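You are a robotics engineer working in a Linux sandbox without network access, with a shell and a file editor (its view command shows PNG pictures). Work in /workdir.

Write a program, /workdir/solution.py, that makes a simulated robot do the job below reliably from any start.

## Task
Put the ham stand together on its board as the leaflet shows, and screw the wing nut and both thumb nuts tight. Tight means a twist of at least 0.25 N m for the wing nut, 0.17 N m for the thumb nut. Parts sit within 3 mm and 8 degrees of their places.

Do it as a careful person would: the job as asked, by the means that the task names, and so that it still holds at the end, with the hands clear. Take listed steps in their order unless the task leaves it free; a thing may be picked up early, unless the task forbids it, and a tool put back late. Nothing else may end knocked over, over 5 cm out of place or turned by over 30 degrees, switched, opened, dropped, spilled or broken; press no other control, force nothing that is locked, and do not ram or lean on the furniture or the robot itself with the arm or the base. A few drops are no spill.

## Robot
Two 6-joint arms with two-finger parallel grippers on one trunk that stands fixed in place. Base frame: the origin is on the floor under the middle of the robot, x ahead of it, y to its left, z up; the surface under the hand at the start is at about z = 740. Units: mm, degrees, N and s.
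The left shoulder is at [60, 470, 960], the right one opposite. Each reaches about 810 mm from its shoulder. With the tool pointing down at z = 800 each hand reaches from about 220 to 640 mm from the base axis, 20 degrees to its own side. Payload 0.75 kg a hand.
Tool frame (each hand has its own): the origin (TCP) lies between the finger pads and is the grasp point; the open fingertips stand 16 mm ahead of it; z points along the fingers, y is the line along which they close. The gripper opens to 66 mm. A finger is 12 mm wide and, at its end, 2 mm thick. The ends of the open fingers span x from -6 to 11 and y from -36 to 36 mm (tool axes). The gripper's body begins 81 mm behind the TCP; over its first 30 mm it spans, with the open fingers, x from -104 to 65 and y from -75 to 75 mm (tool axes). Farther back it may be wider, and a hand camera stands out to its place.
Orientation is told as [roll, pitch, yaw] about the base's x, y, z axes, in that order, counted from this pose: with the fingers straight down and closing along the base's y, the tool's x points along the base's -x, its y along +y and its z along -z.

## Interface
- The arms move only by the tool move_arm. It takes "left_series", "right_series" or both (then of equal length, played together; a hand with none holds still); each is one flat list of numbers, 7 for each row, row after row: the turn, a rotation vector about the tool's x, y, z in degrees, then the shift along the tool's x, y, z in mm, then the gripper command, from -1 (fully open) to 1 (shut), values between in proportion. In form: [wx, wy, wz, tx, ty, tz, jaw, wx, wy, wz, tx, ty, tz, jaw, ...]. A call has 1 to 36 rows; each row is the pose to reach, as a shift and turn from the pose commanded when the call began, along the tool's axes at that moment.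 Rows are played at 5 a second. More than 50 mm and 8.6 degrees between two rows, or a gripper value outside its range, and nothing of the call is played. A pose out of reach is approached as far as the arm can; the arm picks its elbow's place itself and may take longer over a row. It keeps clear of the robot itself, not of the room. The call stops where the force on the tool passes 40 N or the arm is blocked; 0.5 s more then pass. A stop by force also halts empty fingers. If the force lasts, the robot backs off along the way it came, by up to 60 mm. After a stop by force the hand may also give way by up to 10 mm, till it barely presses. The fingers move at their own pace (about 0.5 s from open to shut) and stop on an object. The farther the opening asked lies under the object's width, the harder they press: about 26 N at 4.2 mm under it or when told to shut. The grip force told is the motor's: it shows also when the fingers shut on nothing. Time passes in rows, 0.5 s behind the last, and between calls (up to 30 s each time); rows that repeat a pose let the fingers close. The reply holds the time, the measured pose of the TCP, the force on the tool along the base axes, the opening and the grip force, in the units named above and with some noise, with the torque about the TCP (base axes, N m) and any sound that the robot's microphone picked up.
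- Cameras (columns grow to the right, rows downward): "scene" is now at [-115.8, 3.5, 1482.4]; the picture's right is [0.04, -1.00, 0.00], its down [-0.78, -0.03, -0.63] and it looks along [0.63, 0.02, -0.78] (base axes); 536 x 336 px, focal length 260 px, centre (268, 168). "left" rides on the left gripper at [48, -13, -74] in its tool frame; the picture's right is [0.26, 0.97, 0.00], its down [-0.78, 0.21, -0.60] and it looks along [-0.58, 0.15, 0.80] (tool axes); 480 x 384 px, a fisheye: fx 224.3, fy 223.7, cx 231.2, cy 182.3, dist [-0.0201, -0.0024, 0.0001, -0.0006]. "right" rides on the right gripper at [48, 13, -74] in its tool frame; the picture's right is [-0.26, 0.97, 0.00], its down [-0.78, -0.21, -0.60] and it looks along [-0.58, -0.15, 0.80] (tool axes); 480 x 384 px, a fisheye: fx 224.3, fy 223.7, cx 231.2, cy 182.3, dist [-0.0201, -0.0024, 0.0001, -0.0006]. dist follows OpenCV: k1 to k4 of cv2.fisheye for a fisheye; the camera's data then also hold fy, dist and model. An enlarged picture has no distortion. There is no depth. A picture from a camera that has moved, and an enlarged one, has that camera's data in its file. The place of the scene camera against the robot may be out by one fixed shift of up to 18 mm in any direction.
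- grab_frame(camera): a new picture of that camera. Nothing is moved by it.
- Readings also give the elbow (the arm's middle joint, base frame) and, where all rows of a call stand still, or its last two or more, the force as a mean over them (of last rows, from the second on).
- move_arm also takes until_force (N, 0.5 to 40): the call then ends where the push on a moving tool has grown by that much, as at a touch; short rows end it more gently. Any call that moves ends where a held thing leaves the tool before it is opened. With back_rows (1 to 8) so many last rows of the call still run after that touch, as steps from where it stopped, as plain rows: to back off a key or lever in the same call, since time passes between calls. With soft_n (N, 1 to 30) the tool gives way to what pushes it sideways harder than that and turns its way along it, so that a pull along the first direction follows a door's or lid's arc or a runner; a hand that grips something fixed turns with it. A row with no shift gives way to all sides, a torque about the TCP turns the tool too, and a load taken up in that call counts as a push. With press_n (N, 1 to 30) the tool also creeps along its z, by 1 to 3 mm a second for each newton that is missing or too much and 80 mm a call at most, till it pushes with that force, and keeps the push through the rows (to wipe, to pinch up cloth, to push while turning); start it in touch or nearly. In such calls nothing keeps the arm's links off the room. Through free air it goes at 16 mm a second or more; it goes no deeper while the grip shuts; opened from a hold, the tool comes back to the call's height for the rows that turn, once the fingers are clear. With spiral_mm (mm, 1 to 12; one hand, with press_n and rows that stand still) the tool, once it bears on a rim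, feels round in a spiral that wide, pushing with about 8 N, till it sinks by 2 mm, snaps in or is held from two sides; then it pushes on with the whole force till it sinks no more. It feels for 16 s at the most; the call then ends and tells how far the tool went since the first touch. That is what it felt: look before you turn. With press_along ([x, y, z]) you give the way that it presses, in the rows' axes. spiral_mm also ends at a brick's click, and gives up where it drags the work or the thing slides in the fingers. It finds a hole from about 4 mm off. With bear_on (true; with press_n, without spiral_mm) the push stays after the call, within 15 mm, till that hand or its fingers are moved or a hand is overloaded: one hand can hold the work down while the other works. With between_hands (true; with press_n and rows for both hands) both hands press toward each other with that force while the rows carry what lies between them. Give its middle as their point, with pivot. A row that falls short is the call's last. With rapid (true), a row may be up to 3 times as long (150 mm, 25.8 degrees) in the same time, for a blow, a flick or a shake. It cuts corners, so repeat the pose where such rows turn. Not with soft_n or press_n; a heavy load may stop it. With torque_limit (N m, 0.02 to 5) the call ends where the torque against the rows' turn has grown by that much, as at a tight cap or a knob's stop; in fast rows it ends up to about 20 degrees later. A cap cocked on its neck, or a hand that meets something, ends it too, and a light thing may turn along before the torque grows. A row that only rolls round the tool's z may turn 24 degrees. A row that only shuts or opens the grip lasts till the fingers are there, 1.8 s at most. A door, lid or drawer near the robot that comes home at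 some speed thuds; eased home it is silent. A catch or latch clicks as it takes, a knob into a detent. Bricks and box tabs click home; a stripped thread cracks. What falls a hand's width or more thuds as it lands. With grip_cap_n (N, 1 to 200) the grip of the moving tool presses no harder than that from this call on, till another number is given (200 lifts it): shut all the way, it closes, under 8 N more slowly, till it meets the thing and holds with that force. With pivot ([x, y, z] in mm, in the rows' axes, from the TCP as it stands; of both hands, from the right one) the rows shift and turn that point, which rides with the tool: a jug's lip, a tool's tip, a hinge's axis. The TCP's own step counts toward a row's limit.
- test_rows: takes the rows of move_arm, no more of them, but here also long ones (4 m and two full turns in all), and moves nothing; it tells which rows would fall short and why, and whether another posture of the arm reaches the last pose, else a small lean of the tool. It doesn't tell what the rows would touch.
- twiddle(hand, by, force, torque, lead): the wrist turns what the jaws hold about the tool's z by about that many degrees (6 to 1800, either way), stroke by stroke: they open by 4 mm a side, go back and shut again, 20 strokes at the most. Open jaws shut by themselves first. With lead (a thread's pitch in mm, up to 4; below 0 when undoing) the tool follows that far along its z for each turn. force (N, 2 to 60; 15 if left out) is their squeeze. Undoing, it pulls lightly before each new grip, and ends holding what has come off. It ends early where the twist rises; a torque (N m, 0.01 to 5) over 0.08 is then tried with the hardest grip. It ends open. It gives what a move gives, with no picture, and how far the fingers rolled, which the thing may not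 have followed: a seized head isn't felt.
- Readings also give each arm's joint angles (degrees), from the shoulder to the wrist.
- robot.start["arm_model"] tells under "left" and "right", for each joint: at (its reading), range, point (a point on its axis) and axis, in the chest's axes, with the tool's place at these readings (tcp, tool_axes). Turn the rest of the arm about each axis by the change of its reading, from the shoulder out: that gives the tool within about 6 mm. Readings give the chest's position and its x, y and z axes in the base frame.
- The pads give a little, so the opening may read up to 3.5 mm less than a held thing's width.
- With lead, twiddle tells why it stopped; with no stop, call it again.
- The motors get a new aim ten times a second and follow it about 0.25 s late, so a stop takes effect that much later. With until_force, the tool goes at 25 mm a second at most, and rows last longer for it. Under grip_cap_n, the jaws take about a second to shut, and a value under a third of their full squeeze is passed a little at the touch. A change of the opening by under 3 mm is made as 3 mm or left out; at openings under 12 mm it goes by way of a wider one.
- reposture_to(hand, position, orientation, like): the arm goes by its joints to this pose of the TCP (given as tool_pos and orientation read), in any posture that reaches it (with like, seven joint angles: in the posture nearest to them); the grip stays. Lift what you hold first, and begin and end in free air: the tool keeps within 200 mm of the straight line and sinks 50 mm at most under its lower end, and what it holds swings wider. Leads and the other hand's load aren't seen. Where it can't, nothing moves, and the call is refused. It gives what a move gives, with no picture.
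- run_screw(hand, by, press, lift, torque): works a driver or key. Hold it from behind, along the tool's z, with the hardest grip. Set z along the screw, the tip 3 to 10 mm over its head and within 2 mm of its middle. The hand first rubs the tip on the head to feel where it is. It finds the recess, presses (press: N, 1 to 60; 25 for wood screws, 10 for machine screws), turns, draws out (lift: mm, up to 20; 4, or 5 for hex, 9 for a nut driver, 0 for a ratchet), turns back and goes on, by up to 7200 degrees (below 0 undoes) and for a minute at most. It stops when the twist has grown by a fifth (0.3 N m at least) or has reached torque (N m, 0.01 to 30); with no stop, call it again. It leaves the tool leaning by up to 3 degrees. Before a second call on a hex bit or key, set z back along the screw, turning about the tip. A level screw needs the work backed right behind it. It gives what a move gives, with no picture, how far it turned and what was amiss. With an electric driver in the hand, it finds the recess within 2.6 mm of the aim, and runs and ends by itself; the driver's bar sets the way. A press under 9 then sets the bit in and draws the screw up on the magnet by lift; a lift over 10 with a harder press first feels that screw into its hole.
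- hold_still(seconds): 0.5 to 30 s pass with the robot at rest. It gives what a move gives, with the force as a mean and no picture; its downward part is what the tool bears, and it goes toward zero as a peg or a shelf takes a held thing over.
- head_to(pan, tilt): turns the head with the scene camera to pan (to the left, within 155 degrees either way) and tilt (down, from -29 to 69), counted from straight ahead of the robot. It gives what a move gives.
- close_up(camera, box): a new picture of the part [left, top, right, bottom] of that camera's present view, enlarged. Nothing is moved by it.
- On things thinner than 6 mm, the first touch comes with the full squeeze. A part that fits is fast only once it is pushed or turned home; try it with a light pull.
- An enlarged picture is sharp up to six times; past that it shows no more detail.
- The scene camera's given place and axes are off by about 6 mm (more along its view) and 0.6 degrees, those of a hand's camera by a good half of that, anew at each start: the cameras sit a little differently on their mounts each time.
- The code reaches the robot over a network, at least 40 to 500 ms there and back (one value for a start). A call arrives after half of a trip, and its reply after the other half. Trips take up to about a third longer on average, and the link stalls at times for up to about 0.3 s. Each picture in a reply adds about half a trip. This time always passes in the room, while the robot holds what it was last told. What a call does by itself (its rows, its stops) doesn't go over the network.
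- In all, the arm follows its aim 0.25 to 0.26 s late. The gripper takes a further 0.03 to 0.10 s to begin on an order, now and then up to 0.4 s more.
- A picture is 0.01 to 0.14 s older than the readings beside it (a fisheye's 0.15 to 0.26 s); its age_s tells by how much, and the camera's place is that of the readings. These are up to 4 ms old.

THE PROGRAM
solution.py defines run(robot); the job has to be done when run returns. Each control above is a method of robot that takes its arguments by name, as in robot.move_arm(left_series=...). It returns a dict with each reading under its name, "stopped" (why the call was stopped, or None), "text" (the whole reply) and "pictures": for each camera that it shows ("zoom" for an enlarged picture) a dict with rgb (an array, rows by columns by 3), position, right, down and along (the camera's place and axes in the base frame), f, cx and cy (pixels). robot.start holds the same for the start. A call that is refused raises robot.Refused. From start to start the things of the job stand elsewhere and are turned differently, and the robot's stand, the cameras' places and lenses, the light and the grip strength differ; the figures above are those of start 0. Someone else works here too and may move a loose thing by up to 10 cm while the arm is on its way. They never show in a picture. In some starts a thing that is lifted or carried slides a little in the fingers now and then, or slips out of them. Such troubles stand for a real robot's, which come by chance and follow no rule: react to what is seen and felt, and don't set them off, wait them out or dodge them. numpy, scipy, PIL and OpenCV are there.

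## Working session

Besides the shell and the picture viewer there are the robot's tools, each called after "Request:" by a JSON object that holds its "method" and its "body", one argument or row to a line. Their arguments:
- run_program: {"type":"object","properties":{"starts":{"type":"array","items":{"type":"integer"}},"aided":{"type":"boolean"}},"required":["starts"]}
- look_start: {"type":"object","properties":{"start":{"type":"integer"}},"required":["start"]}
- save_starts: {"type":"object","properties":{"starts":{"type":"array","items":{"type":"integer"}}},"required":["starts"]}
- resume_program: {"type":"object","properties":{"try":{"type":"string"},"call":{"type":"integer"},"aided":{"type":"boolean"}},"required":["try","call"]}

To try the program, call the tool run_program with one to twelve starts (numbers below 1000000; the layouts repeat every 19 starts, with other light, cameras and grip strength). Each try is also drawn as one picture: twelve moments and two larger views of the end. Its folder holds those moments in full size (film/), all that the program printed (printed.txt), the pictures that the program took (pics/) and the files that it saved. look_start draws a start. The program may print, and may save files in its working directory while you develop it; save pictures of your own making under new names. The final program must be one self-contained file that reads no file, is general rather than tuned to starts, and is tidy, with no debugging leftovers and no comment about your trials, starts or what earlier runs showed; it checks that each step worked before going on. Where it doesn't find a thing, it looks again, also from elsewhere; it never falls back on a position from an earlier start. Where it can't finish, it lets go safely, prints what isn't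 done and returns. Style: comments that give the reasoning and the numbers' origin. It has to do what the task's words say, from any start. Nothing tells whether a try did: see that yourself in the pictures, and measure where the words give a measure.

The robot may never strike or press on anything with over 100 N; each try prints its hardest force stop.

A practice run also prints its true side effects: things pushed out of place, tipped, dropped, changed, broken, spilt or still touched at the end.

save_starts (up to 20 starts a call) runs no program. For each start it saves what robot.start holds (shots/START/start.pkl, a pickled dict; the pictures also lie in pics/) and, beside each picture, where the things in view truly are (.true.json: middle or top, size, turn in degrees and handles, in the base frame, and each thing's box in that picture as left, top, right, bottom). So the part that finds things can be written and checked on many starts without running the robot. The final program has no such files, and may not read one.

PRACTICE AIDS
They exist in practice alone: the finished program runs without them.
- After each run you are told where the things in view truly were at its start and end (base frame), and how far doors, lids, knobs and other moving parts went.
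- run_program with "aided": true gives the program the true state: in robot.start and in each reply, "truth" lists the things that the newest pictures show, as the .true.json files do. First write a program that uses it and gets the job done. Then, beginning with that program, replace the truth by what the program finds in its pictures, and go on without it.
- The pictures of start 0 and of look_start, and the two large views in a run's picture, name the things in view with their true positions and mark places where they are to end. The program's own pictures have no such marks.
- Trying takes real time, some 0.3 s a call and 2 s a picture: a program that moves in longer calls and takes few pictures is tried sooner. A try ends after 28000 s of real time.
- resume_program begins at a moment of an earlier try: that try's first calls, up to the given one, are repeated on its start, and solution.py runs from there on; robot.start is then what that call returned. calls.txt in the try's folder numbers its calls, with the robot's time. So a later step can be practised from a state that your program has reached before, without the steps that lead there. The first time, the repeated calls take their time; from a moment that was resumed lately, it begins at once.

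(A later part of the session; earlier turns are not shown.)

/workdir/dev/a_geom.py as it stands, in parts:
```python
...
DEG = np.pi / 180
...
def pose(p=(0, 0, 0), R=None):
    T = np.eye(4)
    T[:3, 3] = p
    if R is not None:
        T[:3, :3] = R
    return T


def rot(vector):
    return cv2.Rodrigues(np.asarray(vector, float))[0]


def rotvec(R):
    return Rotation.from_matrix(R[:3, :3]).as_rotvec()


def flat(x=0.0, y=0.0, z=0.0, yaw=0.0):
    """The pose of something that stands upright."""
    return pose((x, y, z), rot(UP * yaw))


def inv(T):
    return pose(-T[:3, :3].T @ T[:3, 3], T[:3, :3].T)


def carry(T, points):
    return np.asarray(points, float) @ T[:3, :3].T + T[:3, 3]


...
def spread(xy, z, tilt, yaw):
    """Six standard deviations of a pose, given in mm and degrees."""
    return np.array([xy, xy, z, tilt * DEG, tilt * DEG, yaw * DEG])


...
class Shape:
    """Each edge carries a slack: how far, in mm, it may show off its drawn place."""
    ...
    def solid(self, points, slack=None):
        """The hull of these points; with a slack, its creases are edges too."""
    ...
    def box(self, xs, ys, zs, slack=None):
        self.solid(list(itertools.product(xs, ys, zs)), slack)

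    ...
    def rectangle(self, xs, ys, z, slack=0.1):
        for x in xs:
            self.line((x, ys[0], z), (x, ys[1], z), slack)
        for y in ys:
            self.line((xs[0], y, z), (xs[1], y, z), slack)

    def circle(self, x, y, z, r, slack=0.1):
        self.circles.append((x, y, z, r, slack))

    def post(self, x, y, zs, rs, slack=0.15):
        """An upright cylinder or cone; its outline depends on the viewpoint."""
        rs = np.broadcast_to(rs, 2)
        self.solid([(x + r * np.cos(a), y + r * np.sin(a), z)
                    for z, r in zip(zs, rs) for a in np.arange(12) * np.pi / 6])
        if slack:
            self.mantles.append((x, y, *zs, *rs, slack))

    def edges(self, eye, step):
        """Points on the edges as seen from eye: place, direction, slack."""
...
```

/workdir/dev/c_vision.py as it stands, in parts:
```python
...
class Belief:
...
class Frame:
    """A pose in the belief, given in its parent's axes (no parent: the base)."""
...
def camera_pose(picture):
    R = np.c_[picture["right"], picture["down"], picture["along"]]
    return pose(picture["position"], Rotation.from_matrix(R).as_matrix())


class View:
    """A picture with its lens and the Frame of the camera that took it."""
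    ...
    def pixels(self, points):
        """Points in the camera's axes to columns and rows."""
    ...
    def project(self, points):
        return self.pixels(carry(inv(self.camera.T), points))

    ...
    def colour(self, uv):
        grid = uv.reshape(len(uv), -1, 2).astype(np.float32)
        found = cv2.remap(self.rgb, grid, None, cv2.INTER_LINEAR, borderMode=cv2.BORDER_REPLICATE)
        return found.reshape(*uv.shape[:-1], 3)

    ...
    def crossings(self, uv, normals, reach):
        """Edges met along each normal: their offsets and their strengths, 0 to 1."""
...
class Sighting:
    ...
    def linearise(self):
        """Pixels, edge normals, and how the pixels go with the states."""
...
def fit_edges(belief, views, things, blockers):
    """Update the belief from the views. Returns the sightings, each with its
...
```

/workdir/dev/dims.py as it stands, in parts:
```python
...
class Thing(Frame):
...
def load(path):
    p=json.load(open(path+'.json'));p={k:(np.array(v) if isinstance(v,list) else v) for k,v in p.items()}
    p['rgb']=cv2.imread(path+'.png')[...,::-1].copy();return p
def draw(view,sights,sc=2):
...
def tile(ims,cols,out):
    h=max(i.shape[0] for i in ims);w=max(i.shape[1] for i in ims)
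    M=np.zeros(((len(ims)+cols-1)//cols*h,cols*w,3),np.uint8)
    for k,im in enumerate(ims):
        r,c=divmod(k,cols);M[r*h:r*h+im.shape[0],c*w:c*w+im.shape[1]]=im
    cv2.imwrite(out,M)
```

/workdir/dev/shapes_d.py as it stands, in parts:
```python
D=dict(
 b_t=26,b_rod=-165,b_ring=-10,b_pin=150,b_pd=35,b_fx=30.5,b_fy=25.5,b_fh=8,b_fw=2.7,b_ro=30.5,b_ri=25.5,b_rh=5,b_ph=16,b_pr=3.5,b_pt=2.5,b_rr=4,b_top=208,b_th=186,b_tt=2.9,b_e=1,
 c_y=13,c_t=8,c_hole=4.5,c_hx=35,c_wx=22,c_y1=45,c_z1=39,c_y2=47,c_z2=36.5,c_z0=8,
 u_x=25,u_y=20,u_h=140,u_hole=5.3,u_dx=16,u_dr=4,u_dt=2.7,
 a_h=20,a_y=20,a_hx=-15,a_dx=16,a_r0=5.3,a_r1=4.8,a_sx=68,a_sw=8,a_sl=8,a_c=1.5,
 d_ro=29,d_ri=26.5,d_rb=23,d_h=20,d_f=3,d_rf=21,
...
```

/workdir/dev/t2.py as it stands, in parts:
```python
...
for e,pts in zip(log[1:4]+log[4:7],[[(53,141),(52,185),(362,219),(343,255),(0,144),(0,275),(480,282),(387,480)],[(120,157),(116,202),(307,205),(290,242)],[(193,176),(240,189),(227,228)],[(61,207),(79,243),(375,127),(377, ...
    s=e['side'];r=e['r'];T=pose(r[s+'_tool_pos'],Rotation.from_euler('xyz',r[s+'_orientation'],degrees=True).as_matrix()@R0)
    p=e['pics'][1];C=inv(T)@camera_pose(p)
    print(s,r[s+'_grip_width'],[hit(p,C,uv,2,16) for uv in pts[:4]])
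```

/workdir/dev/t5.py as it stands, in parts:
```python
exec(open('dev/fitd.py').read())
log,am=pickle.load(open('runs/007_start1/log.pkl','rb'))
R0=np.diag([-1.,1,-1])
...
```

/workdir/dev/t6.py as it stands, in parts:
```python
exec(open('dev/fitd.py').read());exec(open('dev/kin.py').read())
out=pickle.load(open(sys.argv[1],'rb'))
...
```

View /tmp/m.png

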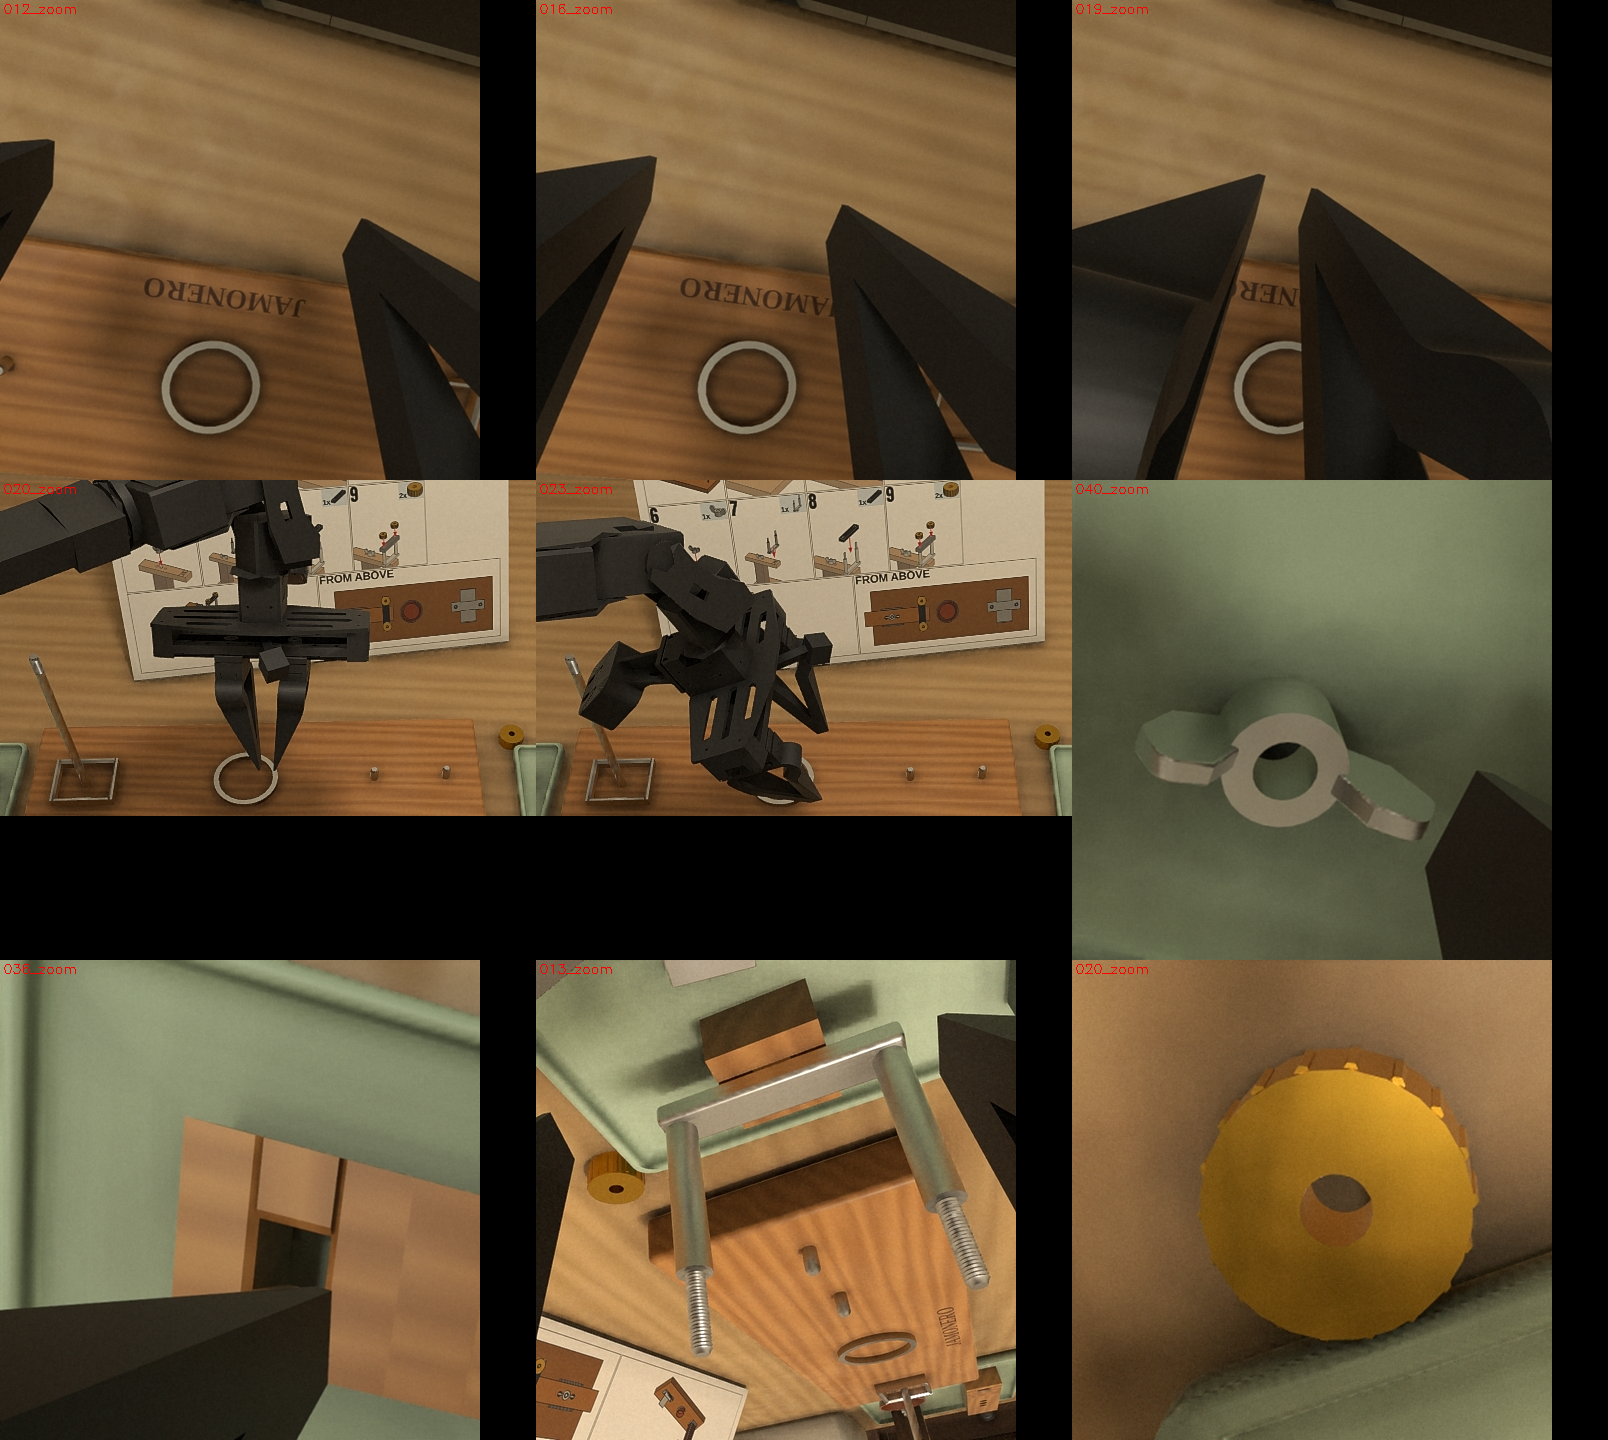

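```bash
cd /workdir; cat > dev/t7.py <<'E'
exec(open('dev/fitd.py').read())
log,am=pickle.load(open('runs/007_start1/log.pkl','rb'))
R0=np.diag([-1.,1,-1])
def tool(r,side): return pose(r[side+'_tool_pos'],Rotation.from_euler('xyz',r[side+'_orientation'],degrees=True).as_matrix()@R0)
D.update(f_tip=16,f_x=5,f_s=0.17,f_t=1.2,f_o=0.55,f_gap=0,f_xo=0,f_so=0.17,f_len=30)
def fingers(w):
    s=Shape();z=D['f_tip']
    for k in (-1,1):
        y=w/2+D['f_gap']
        s.solid([(m*(D['f_x']+d*(D['f_so'] if o else D['f_s'])),k*(y+o),z-d) for m in (-1,1) for d in (0,D['f_len']) for o in (0,D['f_t']+d*D['f_o'])],0.1)
    s.lines=[l for l in s.lines if max(l[2],l[5])>0]
    return s
items={}
for e in log[1:7]:
    side=e['side'];r=e['r'];p=e['pics'][-1];M=inv(tool(r,side))@camera_pose(p);print(side,r[side+'_grip_width'],M[:3,3],np.degrees(rotvec(M)),p['f'])
    items.setdefault(side,[M,[]])[1].append((r[side+'_grip_width'],p))
keys='f_x f_s f_t f_o f_so f_gap'.split()
for rnd in range(4):
    obs=[];ims=[]
    for side,(M,L) in items.items():
        b=Belief();cam=Frame(b,M,spread(3,3,.5,.5) if rnd==0 else spread(.5,.5,.1,.1))
        for w,p in L[::-1]:
            th=Thing(b,fingers(w),np.eye(4),spread(.01,.01,.01,.01));v=View(p,cam)
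            b.cov[:6,:6]+=np.diag(spread(.4,.4,.05,.05)**2)
            S=fit_edges(b,[v],[th],[th]);ims.append(draw(v,S,1));s=S[0];s.linearise()
            off,st=v.crossings(s.uv,s.normals,8);m=st*np.exp(-.5*(off/(4 if rnd<2 else 2))**2);k=m.argmax(1);i=np.arange(len(k));ok=m[i,k]>.2
            obs.append((side,w,v,s.points[ok],s.tangents[ok],(s.uv+off[i,k][:,None]*s.normals)[ok],s.normals[ok]))
        items[side][0]=cam.T
    if rnd==0: M0={'left':inv(tool(log[1]['r'],'left'))@camera_pose(log[1]['pics'][-1]),'right':inv(tool(log[4]['r'],'right'))@camera_pose(log[4]['pics'][-1])}
    x0=np.array([D[k] for k in keys])
    def res(x):
        for k,v in zip(keys,x): D[k]=v
        out=[(x[:6]-x0)*.3];Ms={}
        for n,side in enumerate(items):
            d=x[6+6*n:][:6];Ms[side]=items[side][0]@pose(d[:3],rot(d[3:]/100));e=inv(M0[side])@Ms[side];out.append(np.r_[e[:3,3]/2.5,rotvec(e)/(.35*DEG)]*3)
        for side,w,view,pts,tg,uv,nr in obs:
            P,Tn,_=fingers(w).edges(Ms[side][:3,3],.3);_,j=cKDTree(np.c_[P,3*abs(Tn)]).query(np.c_[pts,3*abs(tg)]);q=P[j]+Tn[j]*((pts-P[j])*Tn[j]).sum(1)[:,None]
            out.append(((view.pixels(carry(inv(Ms[side]),q))-uv)*nr).sum(1)/.6)
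        res.Ms=Ms
        return np.concatenate(out)
    r=least_squares(lambda x:res(x-10+np.r_[x0,np.zeros(12)]),np.ones(18)*10,loss='soft_l1',diff_step=5e-4,max_nfev=12);x=r.x-10+np.r_[x0,np.zeros(12)];e=res(x)
    print(dict(zip(keys,x[:6].round(3))),np.median(abs(e)),np.sqrt(np.diag(np.linalg.inv(r.jac.T@r.jac))))
    for side in items: items[side][0]=res.Ms[side];print(side,res.Ms[side][:3,3]-M0[side][:3,3],np.degrees(rotvec(inv(M0[side])@res.Ms[side])))
tile(ims,3,'/tmp/m.png')
E
python3 dev/t7.py
```

```text
left 65.9 [ 47.42 -13.28 -74.35] [-31.16 -23.94  72.4 ] 447.7
left 40.0 [ 47.51 -13.18 -74.31] [-31.15 -23.94  72.41] 447.7
left 10.0 [ 47.42 -13.18 -74.35] [-31.14 -23.94  72.42] 447.7
right 65.9 [ 48.41  13.67 -73.97] [-25.6 -33.3 100.8] 447.7
right 40.0 [ 47.97  13.5  -74.07] [-25.66 -33.27 100.85] 447.7
right 10.0 [ 47.96  13.5  -73.94] [-25.64 -33.35 100.81] 447.7
{'f_x': np.float64(4.973), 'f_s': np.float64(0.175), 'f_t': np.float64(1.155), 'f_o': np.float64(0.466), 'f_so': np.float64(0.197), 'f_gap': np.float64(0.16)} 0.9772834265807461 [0.04 0.   0.11 0.01 0.   0.03 0.14 0.29 0.14 0.31 0.14 0.07 0.14 0.25 0.13 0.29 0.15 0.06]
left [-2.8   2.29  4.47] [-0.8   0.09 -0.16]
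right [-6.76 -2.14  3.45] [-0.76 -0.39 -0.18]
{'f_x': np.float64(5.38), 'f_s': np.float64(0.178), 'f_t': np.float64(-0.761), 'f_o': np.float64(0.461), 'f_so': np.float64(0.207), 'f_gap': np.float64(1.053)} 0.5943380909541987 [0.04 0.   0.09 0.01 0.   0.07 0.13 0.4  0.1  0.4  0.13 0.07 0.12 0.39 0.1  0.39 0.12 0.07]
left [-2.8   2.95  3.53] [-0.3  -0.22 -0.33]
right [-6.45 -2.9   3.02] [-0.52  0.03  0.04]
{'f_x': np.float64(5.158), 'f_s': np.float64(0.225), 'f_t': np.float64(-1.717), 'f_o': np.float64(0.49), 'f_so': np.float64(0.238), 'f_gap': np.float64(1.799)} 0.457144789404835 [0.03 0.   0.06 0.01 0.   0.05 0.1  0.33 0.09 0.33 0.1  0.06 0.11 0.31 0.08 0.32 0.11 0.06]
left [-0.62  2.52  5.59] [-1.97 -0.33 -0.55]
right [-4.21 -2.5   5.06] [-2.26  0.15  0.24]
{'f_x': np.float64(5.06), 'f_s': np.float64(0.248), 'f_t': np.float64(-2.039), 'f_o': np.float64(0.491), 'f_so': np.float64(0.242), 'f_gap': np.float64(2.086)} 0.4638881500935364 [0.03 0.   0.05 0.   0.   0.04 0.08 0.25 0.07 0.26 0.09 0.05 0.08 0.24 0.07 0.25 0.09 0.05]
left [-0.48  2.17  5.71] [-2.13 -0.17 -0.58]
right [-4.08 -2.4   5.18] [-2.38  0.12  0.25]
```

View /tmp/m.png

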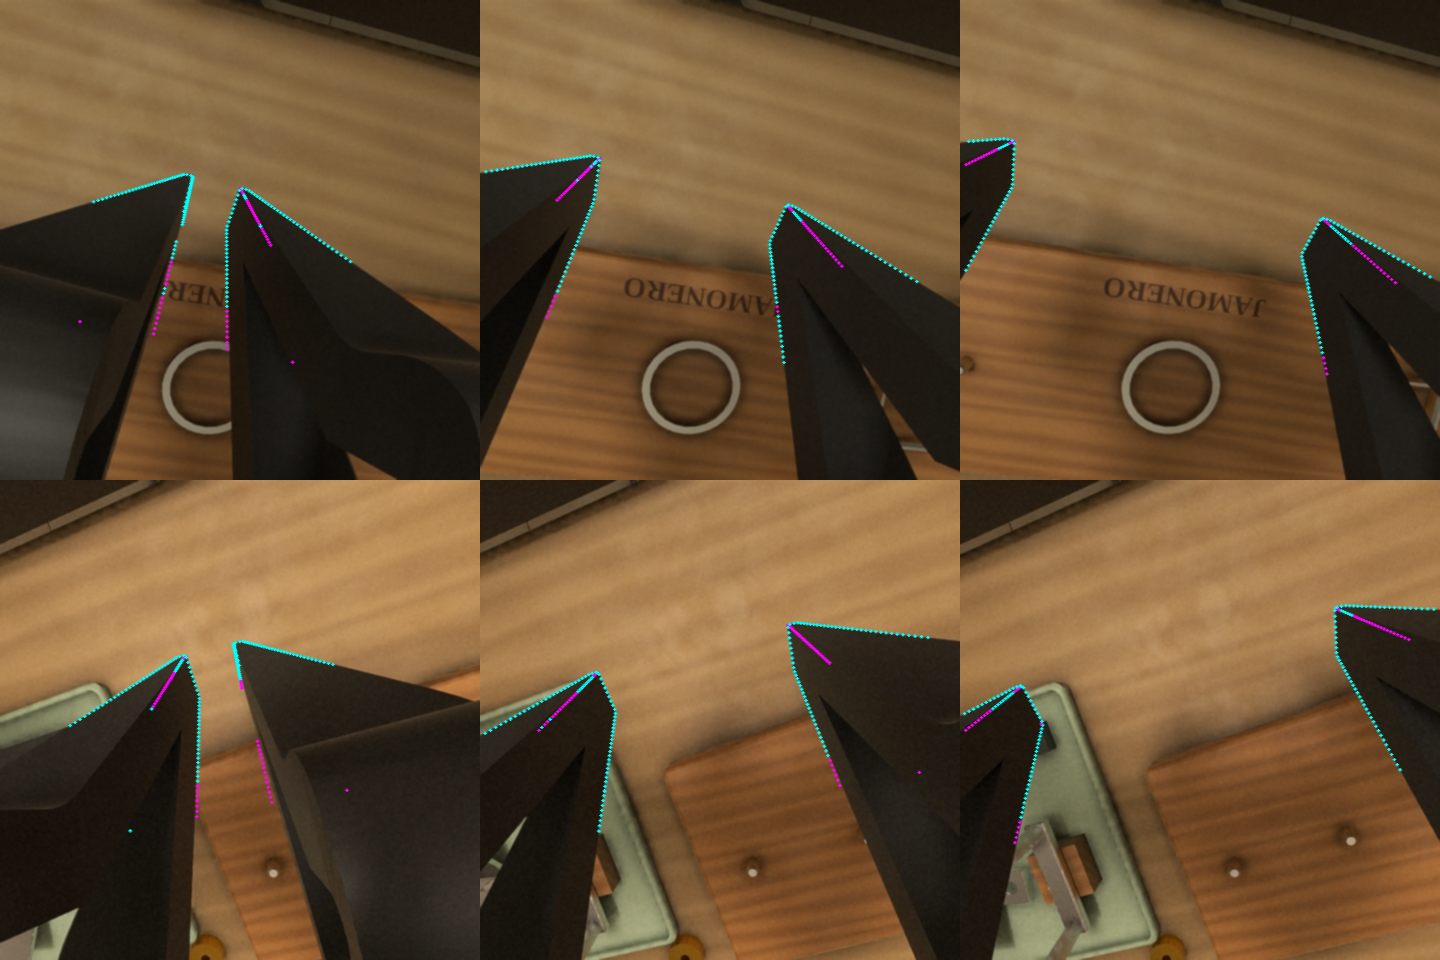

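```bash
cd /workdir; cat > dev/b_shapes.py <<'E'


# The parts, in mm, as measured in enlarged pictures. Each has its origin in the
# middle of its underside, z up. All holes are 1 to 1.3 mm wider in radius than
# their pins, except those of the nuts; the pins' tips are tapered by 1 to 1.5 mm.
BOARD_TOP, ROD_TOP = 26.0, 208.0
ROD_X, RING_X, PINS_X, SOCKET_X = -165.0, -10.0, 150.0, -80.0
PIN_Y = STUD_Y = None
TRAY_FLOOR = 6.0


def board_shape():
    s = Shape()
    s.box((-219, 219), (-74, 74), (2, BOARD_TOP - 1), slack=1.0)
    for wall, slack in ((0, 0.1), (2.1, 0.3)):
        s.rectangle((ROD_X - 29.5 + wall, ROD_X + 29.5 - wall), (wall - 24.5, 24.5 - wall), BOARD_TOP + 10.5, slack)
    for r in (26, 30.9):
        s.circle(RING_X, 0, BOARD_TOP + 6.3, r)
    for x in (PINS_X - 35, PINS_X + 35):
        s.post(x, 0, (BOARD_TOP, BOARD_TOP + 13.7), 3.9)
        s.circle(x, 0, BOARD_TOP + 15.7, 2.45)
    s.post(ROD_X, 0, (BOARD_TOP, ROD_TOP - 3), 3.9)
    s.circle(ROD_X, 0, ROD_TOP, 2.9)
    return s


def cradle_shape():
    s = Shape()
    s.box((-47, 47), (-12.1, 12.1), (0, 10), slack=0.1)
    for k in (-1, 1):
        s.circle(35 * k, 0, 10, 5)
        profile = ((12.1, 9.8), (45.1, 39.5), (47, 36.8), (14, 7.1))
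        s.solid([(x, k * y, z) for x in (-22, 22) for y, z in profile], slack=0.15)
    return s


def dish_shape():
    s = Shape()
    s.post(0, 0, (0, 20), (24, 29))
    for z, r, slack in ((20, 29, 0.1), (20, 26.4, 0.1), (0, 24, 0.4)):
        s.circle(0, 0, z, r, slack)
    return s


def upright_shape():
    s = Shape()
    s.box((-25, 25), (-20, 20), (0, 140), slack=0.15)
    s.circle(0, 0, 140, 5.25)
    for x in (-16, 16):
        s.post(x, 0, (140, 150), 4)
        s.circle(x, 0, 152, 2.5)
    return s


def arm_shape():
    s = Shape()
    s.box((-90, 90), (-20, 20), (0, 20), slack=0.1)
    for x, r in ((-31, 4.6), (-15, 5.1), (1, 4.6)):
        s.circle(x, 0, 20, r)
    s.rectangle((62, 78), (-8, 8), 20, slack=0.3)
    return s


def wing_nut_shape():
    s = Shape()
    s.post(0, 0, (0, 12), 8.5)
    for z, r, slack in ((12, 8.5, 0.1), (12, 4.3, 0.1), (0, 8.5, 0.4)):
        s.circle(0, 0, z, r, slack)
    profile = ((7, 12), (14, 20), (20.5, 16), (20.5, 9), (16, 5), (7, 3))
    for k in (-1, 1):
        s.solid([(k * x, y, z) for y in (-1.6, 1.6) for x, z in profile], slack=0.4)
    return s


def yoke_shape():
    s = Shape()
    s.box((-6, 6), (-6, 6), (0, 18))
    s.box((-7.6, 7.6), (-42, 42), (18, 26), slack=0.4)
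    for y in (-36, 36):
        s.post(0, y, (26, 80), 5.5)
        s.circle(0, y, 80, 5.5)
        s.post(0, y, (80, 102), 3)
        s.circle(0, y, 104, 2.05)
    return s


def bar_shape():
    s = Shape()
    s.box((-48, 48), (-10, 10), (0, 12), slack=0.15)
    for x in (-36, 36):
        s.circle(x, 0, 12, 4.1)
    return s


def thumb_nut_shape():
    s = Shape()
    s.post(0, 0, (0, 12), 12, slack=0.3)
    for z, r, slack in ((12, 12, 0.2), (12, 3.2, 0.1), (0, 12, 0.4)):
        s.circle(0, 0, z, r, slack)
    return s


def tray_shape():
    s = Shape()
    s.box((-119, 119), (-99, 99), (0, TRAY_FLOOR))
    for k in (-1, 1):
        s.box((114 * k, 120 * k), (-100, 100), (0, 12))
        s.box((-120, 120), (94 * k, 100 * k), (0, 12))
    s.rectangle((-119, 119), (-99, 99), 9, slack=1.5)
    return s
E
cat > /tmp/t.py <<'E'
exec(open('dev/dims.py').read());exec(open('dev/b_shapes.py').read())
import glob
def survey_data(n):
    return pickle.load(open(glob.glob(f'runs/01[01]_start{n}/log.pkl')[0],'rb'))
def stitch(whole,pics):
    f=min(p['f'] for p in pics)
    lo=np.min([[-p['cx']/p['f'],-p['cy']/p['f']] for p in pics],0)
    hi=np.max([[(p['rgb'].shape[1]-p['cx'])/p['f'],(p['rgb'].shape[0]-p['cy'])/p['f']] for p in pics],0)
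    size=((hi-lo)*f).astype(int);rgb=np.zeros((size[1],size[0],3),np.float32)
    def onto(p,f,cx,cy):
        k=f/p['f'];return np.array([[k,0,cx-.5-k*(p['cx']-.5)],[0,k,cy-.5-k*(p['cy']-.5)]])
    for p in pics:
        same=cv2.warpAffine(whole['rgb'],onto(whole,p['f'],p['cx'],p['cy']),p['rgb'].shape[1::-1],borderMode=cv2.BORDER_REPLICATE)
        gain=same.mean((0,1))/p['rgb'].mean((0,1))
        cv2.warpAffine((p['rgb']*gain).astype(np.float32),onto(p,f,*(-lo*f)),tuple(size),rgb,cv2.INTER_LINEAR,cv2.BORDER_TRANSPARENT)
    return dict(pics[0],rgb=rgb,f=f,cx=-lo[0]*f,cy=-lo[1]*f)
SH={'ham stand board':(board_shape,[(x,y,26) for x in (-110,60,200) for y in (-50,50)]),'hip cradle':(cradle_shape,[(-20,0,10),(0,0,10),(20,0,10),(0,30,26),(0,-30,26)]),'drip dish':(dish_shape,[(0,0,20),(12,0,20),(-12,0,20),(0,12,20),(0,-12,20)]),
'dark upright':(upright_shape,[(0,0,z) for z in (20,50,80,110)]),'stand arm':(arm_shape,[(x,y,20) for x in (-70,-20,40) for y in (-12,12)]),'hoof yoke':(yoke_shape,[(0,y,z) for y in (-36,36) for z in (40,65)]),'clamp bar':(bar_shape,[(x,0,12) for x in (-20,0,20)]),
'wing nut':(wing_nut_shape,[(6.4,0,12),(-6.4,0,12),(0,6.4,12),(0,-6.4,12)]),'thumb nut':(thumb_nut_shape,[(7.5,0,12),(-7.5,0,12),(0,7.5,12),(0,-7.5,12)]),'yoke tray':(tray_shape,[(x,y,6) for x in (-105,0,105) for y in (-85,0,85)]),'upright tray':(tray_shape,[(x,y,6) for x in (-105,0,105) for y in (-85,0,85)])}
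stat={};ims=[];import time
for n in range(19,38):
    pics,truth,*_=survey_data(n)
    b=Belief();P=stitch(pics[0],pics[1:]);cam=Frame(b,camera_pose(P),spread(12,12,.6,.6));v=View(P,cam)
    X,Y=np.mgrid[260:340:5,-150:150:5];table=np.median(v.colour(v.project(np.dstack([X,Y,0*X+740.]))).reshape(-1,3),0)
    things=[]
    for t in truth:
        if t['name'] in SH:
            z=t['foot_top_z'][0] if t['tilt']==0 else 743
            th=Thing(b,SH[t['name']][0](),flat(*t['centre'][:2],z,t['yaw']*DEG),spread(.7,.4,.2,.5) if t['name']!='wing nut' else spread(2,2,5,3));th.name=t['name'];things.append(th)
    t0=time.time();S=fit_edges(b,[v],things[:1],things);t1=time.time();S=fit_edges(b,[v],things,things)
    print(n%19,table,round(t1-t0,1),round(time.time()-t1,1),' '.join(f'{s.thing.name.split()[-1]}:{s.support:.2f}' for s in S))
    for th in things:
        c=np.median(v.colour(v.project(carry(th.T,SH[th.name][1]))),0);l=np.log((c+5)/(table+5));stat.setdefault(th.name,[]).append([l.mean(),l[0]-l[1],l[1]-l[2]])
    if n in(21,29,35): ims.append(draw(v,S,1))
for k,a in stat.items(): a=np.array(a);print(k,len(a),a.mean(0),a.std(0),a.min(0),a.max(0))
tile(ims,1,'/tmp/m.png')
E
python3 /tmp/t.py
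```

```text
0 [218.57 159.79  96.68] 0.8 0.1 board:0.90 cradle:0.83 dish:0.79 upright:0.92 arm:0.97 yoke:0.83 bar:0.97 nut:0.77 nut:0.82 nut:0.92
1 [172.79 129.81  79.57] 0.8 0.2 board:0.92 cradle:0.83 dish:0.77 upright:0.91 arm:0.94 yoke:0.76 bar:0.87 nut:0.77 nut:0.86 nut:0.77
2 [216.68 165.01 101.86] 0.7 0.1 board:0.91 cradle:0.75 dish:0.72 upright:0.91 arm:0.95 yoke:0.78 bar:0.89 nut:0.88 nut:0.94
3 [192.37 148.95  95.44] 0.7 0.1 board:0.88 cradle:0.78 dish:0.71 upright:0.88 arm:0.96 yoke:0.82 bar:0.90 nut:0.75 nut:0.84 nut:0.97
4 [228.9  185.38 124.62] 0.7 0.1 board:0.90 cradle:0.85 dish:0.77 upright:0.93 arm:0.95 yoke:0.75 bar:0.86 nut:0.81 nut:0.95 nut:0.90
5 [217.21 171.75 113.3 ] 0.6 0.1 board:0.89 cradle:0.77 dish:0.74 upright:0.92 arm:0.95 yoke:0.75 bar:0.92 nut:0.80 nut:0.81 nut:0.98
6 [205.47 159.38  99.38] 0.6 0.1 board:0.91 cradle:0.82 dish:0.79 upright:0.94 arm:0.95 yoke:0.73 bar:0.94 nut:0.78 nut:0.84 nut:0.79
7 [188.54 155.35  99.04] 0.6 0.1 board:0.89 cradle:0.78 dish:0.74 upright:0.91 arm:0.95 yoke:0.80 bar:0.86 nut:0.69 nut:0.81 nut:0.96
8 [226.2  174.09 106.84] 0.6 0.1 board:0.89 cradle:0.82 dish:0.78 upright:0.91 arm:0.95 yoke:0.75 bar:0.93 nut:0.90 nut:0.82 nut:0.77
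9 [190.11 153.35 101.52] 0.6 0.1 board:0.88 cradle:0.79 dish:0.66 upright:0.91 arm:0.96 yoke:0.75 bar:0.85 nut:0.78 nut:0.87 nut:0.95
10 [191.77 156.74 102.29] 0.6 0.1 board:0.88 cradle:0.84 dish:0.71 upright:0.89 arm:0.94 yoke:0.81 bar:0.90 nut:0.71 nut:0.89 nut:0.96
11 [177.27 145.23  92.24] 0.6 0.1 board:0.90 cradle:0.82 dish:0.75 upright:0.92 arm:0.96 yoke:0.82 bar:0.84 nut:0.78 nut:0.84 nut:0.92
12 [182.39 142.01  90.41] 0.6 0.1 board:0.90 cradle:0.81 dish:0.79 upright:0.92 arm:0.95 yoke:0.82 bar:0.92 nut:0.63 nut:0.84 nut:0.90
13 [188.33 146.87  92.75] 0.6 0.1 board:0.90 cradle:0.81 dish:0.76 upright:0.91 arm:0.96 yoke:0.80 bar:0.88 nut:0.82 nut:0.91
14 [207.83 163.63 102.94] 0.6 0.1 board:0.92 cradle:0.78 dish:0.75 upright:0.95 arm:0.95 yoke:0.76 bar:0.89 nut:0.81 nut:0.90 nut:0.91
15 [246.3  192.35 123.57] 0.6 0.1 board:0.88 cradle:0.75 dish:0.73 upright:0.93 arm:0.95 yoke:0.76 bar:0.91 nut:0.77 nut:0.86 nut:0.85
16 [223.47 179.33 117.15] 0.6 0.1 board:0.87 cradle:0.78 dish:0.73 upright:0.91 arm:0.95 yoke:0.75 bar:0.91 nut:0.81 nut:0.86 nut:0.95
17 [178.38 139.24  87.05] 0.6 0.1 board:0.91 cradle:0.82 dish:0.76 upright:0.92 arm:0.96 yoke:0.83 bar:0.94 nut:0.80 nut:0.89 nut:0.99
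18 [208.26 151.82  93.  ] 0.6 0.1 board:0.90 cradle:0.83 dish:0.74 upright:0.91 arm:0.95 yoke:0.81 bar:0.86 nut:0.81 nut:0.82 nut:0.83
ham stand board 19 [-0.22  0.15  0.16] [0.03 0.01 0.01] [-0.28  0.12  0.14] [-0.13  0.17  0.18]
hip cradle 19 [-0.53 -0.08 -0.24] [0.1  0.02 0.02] [-0.64 -0.14 -0.28] [-0.3  -0.05 -0.2 ]
drip dish 19 [-0.66  0.41  0.08] [0.05 0.02 0.02] [-0.75  0.36  0.04] [-0.59  0.44  0.12]
dark upright 19 [-1.2   0.14  0.05] [0.06 0.02 0.03] [-1.27  0.1  -0.01] [-1.01  0.19  0.1 ]
stand arm 19 [-0.34  0.16  0.19] [0.03 0.01 0.02] [-0.4   0.14  0.16] [-0.28  0.18  0.22]
hoof yoke 19 [-0.19 -0.18 -0.14] [0.06 0.04 0.03] [-0.3  -0.26 -0.2 ] [-0.09 -0.09 -0.08]
clamp bar 19 [-0.85 -0.16 -0.32] [0.07 0.01 0.01] [-1.   -0.18 -0.36] [-0.73 -0.14 -0.3 ]
wing nut 17 [-0.26 -0.16 -0.23] [0.18 0.02 0.01] [-0.83 -0.19 -0.26] [-0.05 -0.12 -0.2 ]
thumb nut 38 [-0.88  0.15  0.92] [0.26 0.04 0.16] [-1.3   0.02  0.09] [-0.41  0.24  1.13]
yoke tray 6 [ 0.2  -0.29 -0.21] [0.02 0.   0.  ] [ 0.16 -0.29 -0.21] [ 0.23 -0.29 -0.2 ]
upright tray 11 [ 0.   -0.29 -0.19] [0.04 0.01 0.01] [-0.07 -0.31 -0.2 ] [ 0.07 -0.26 -0.18]
```

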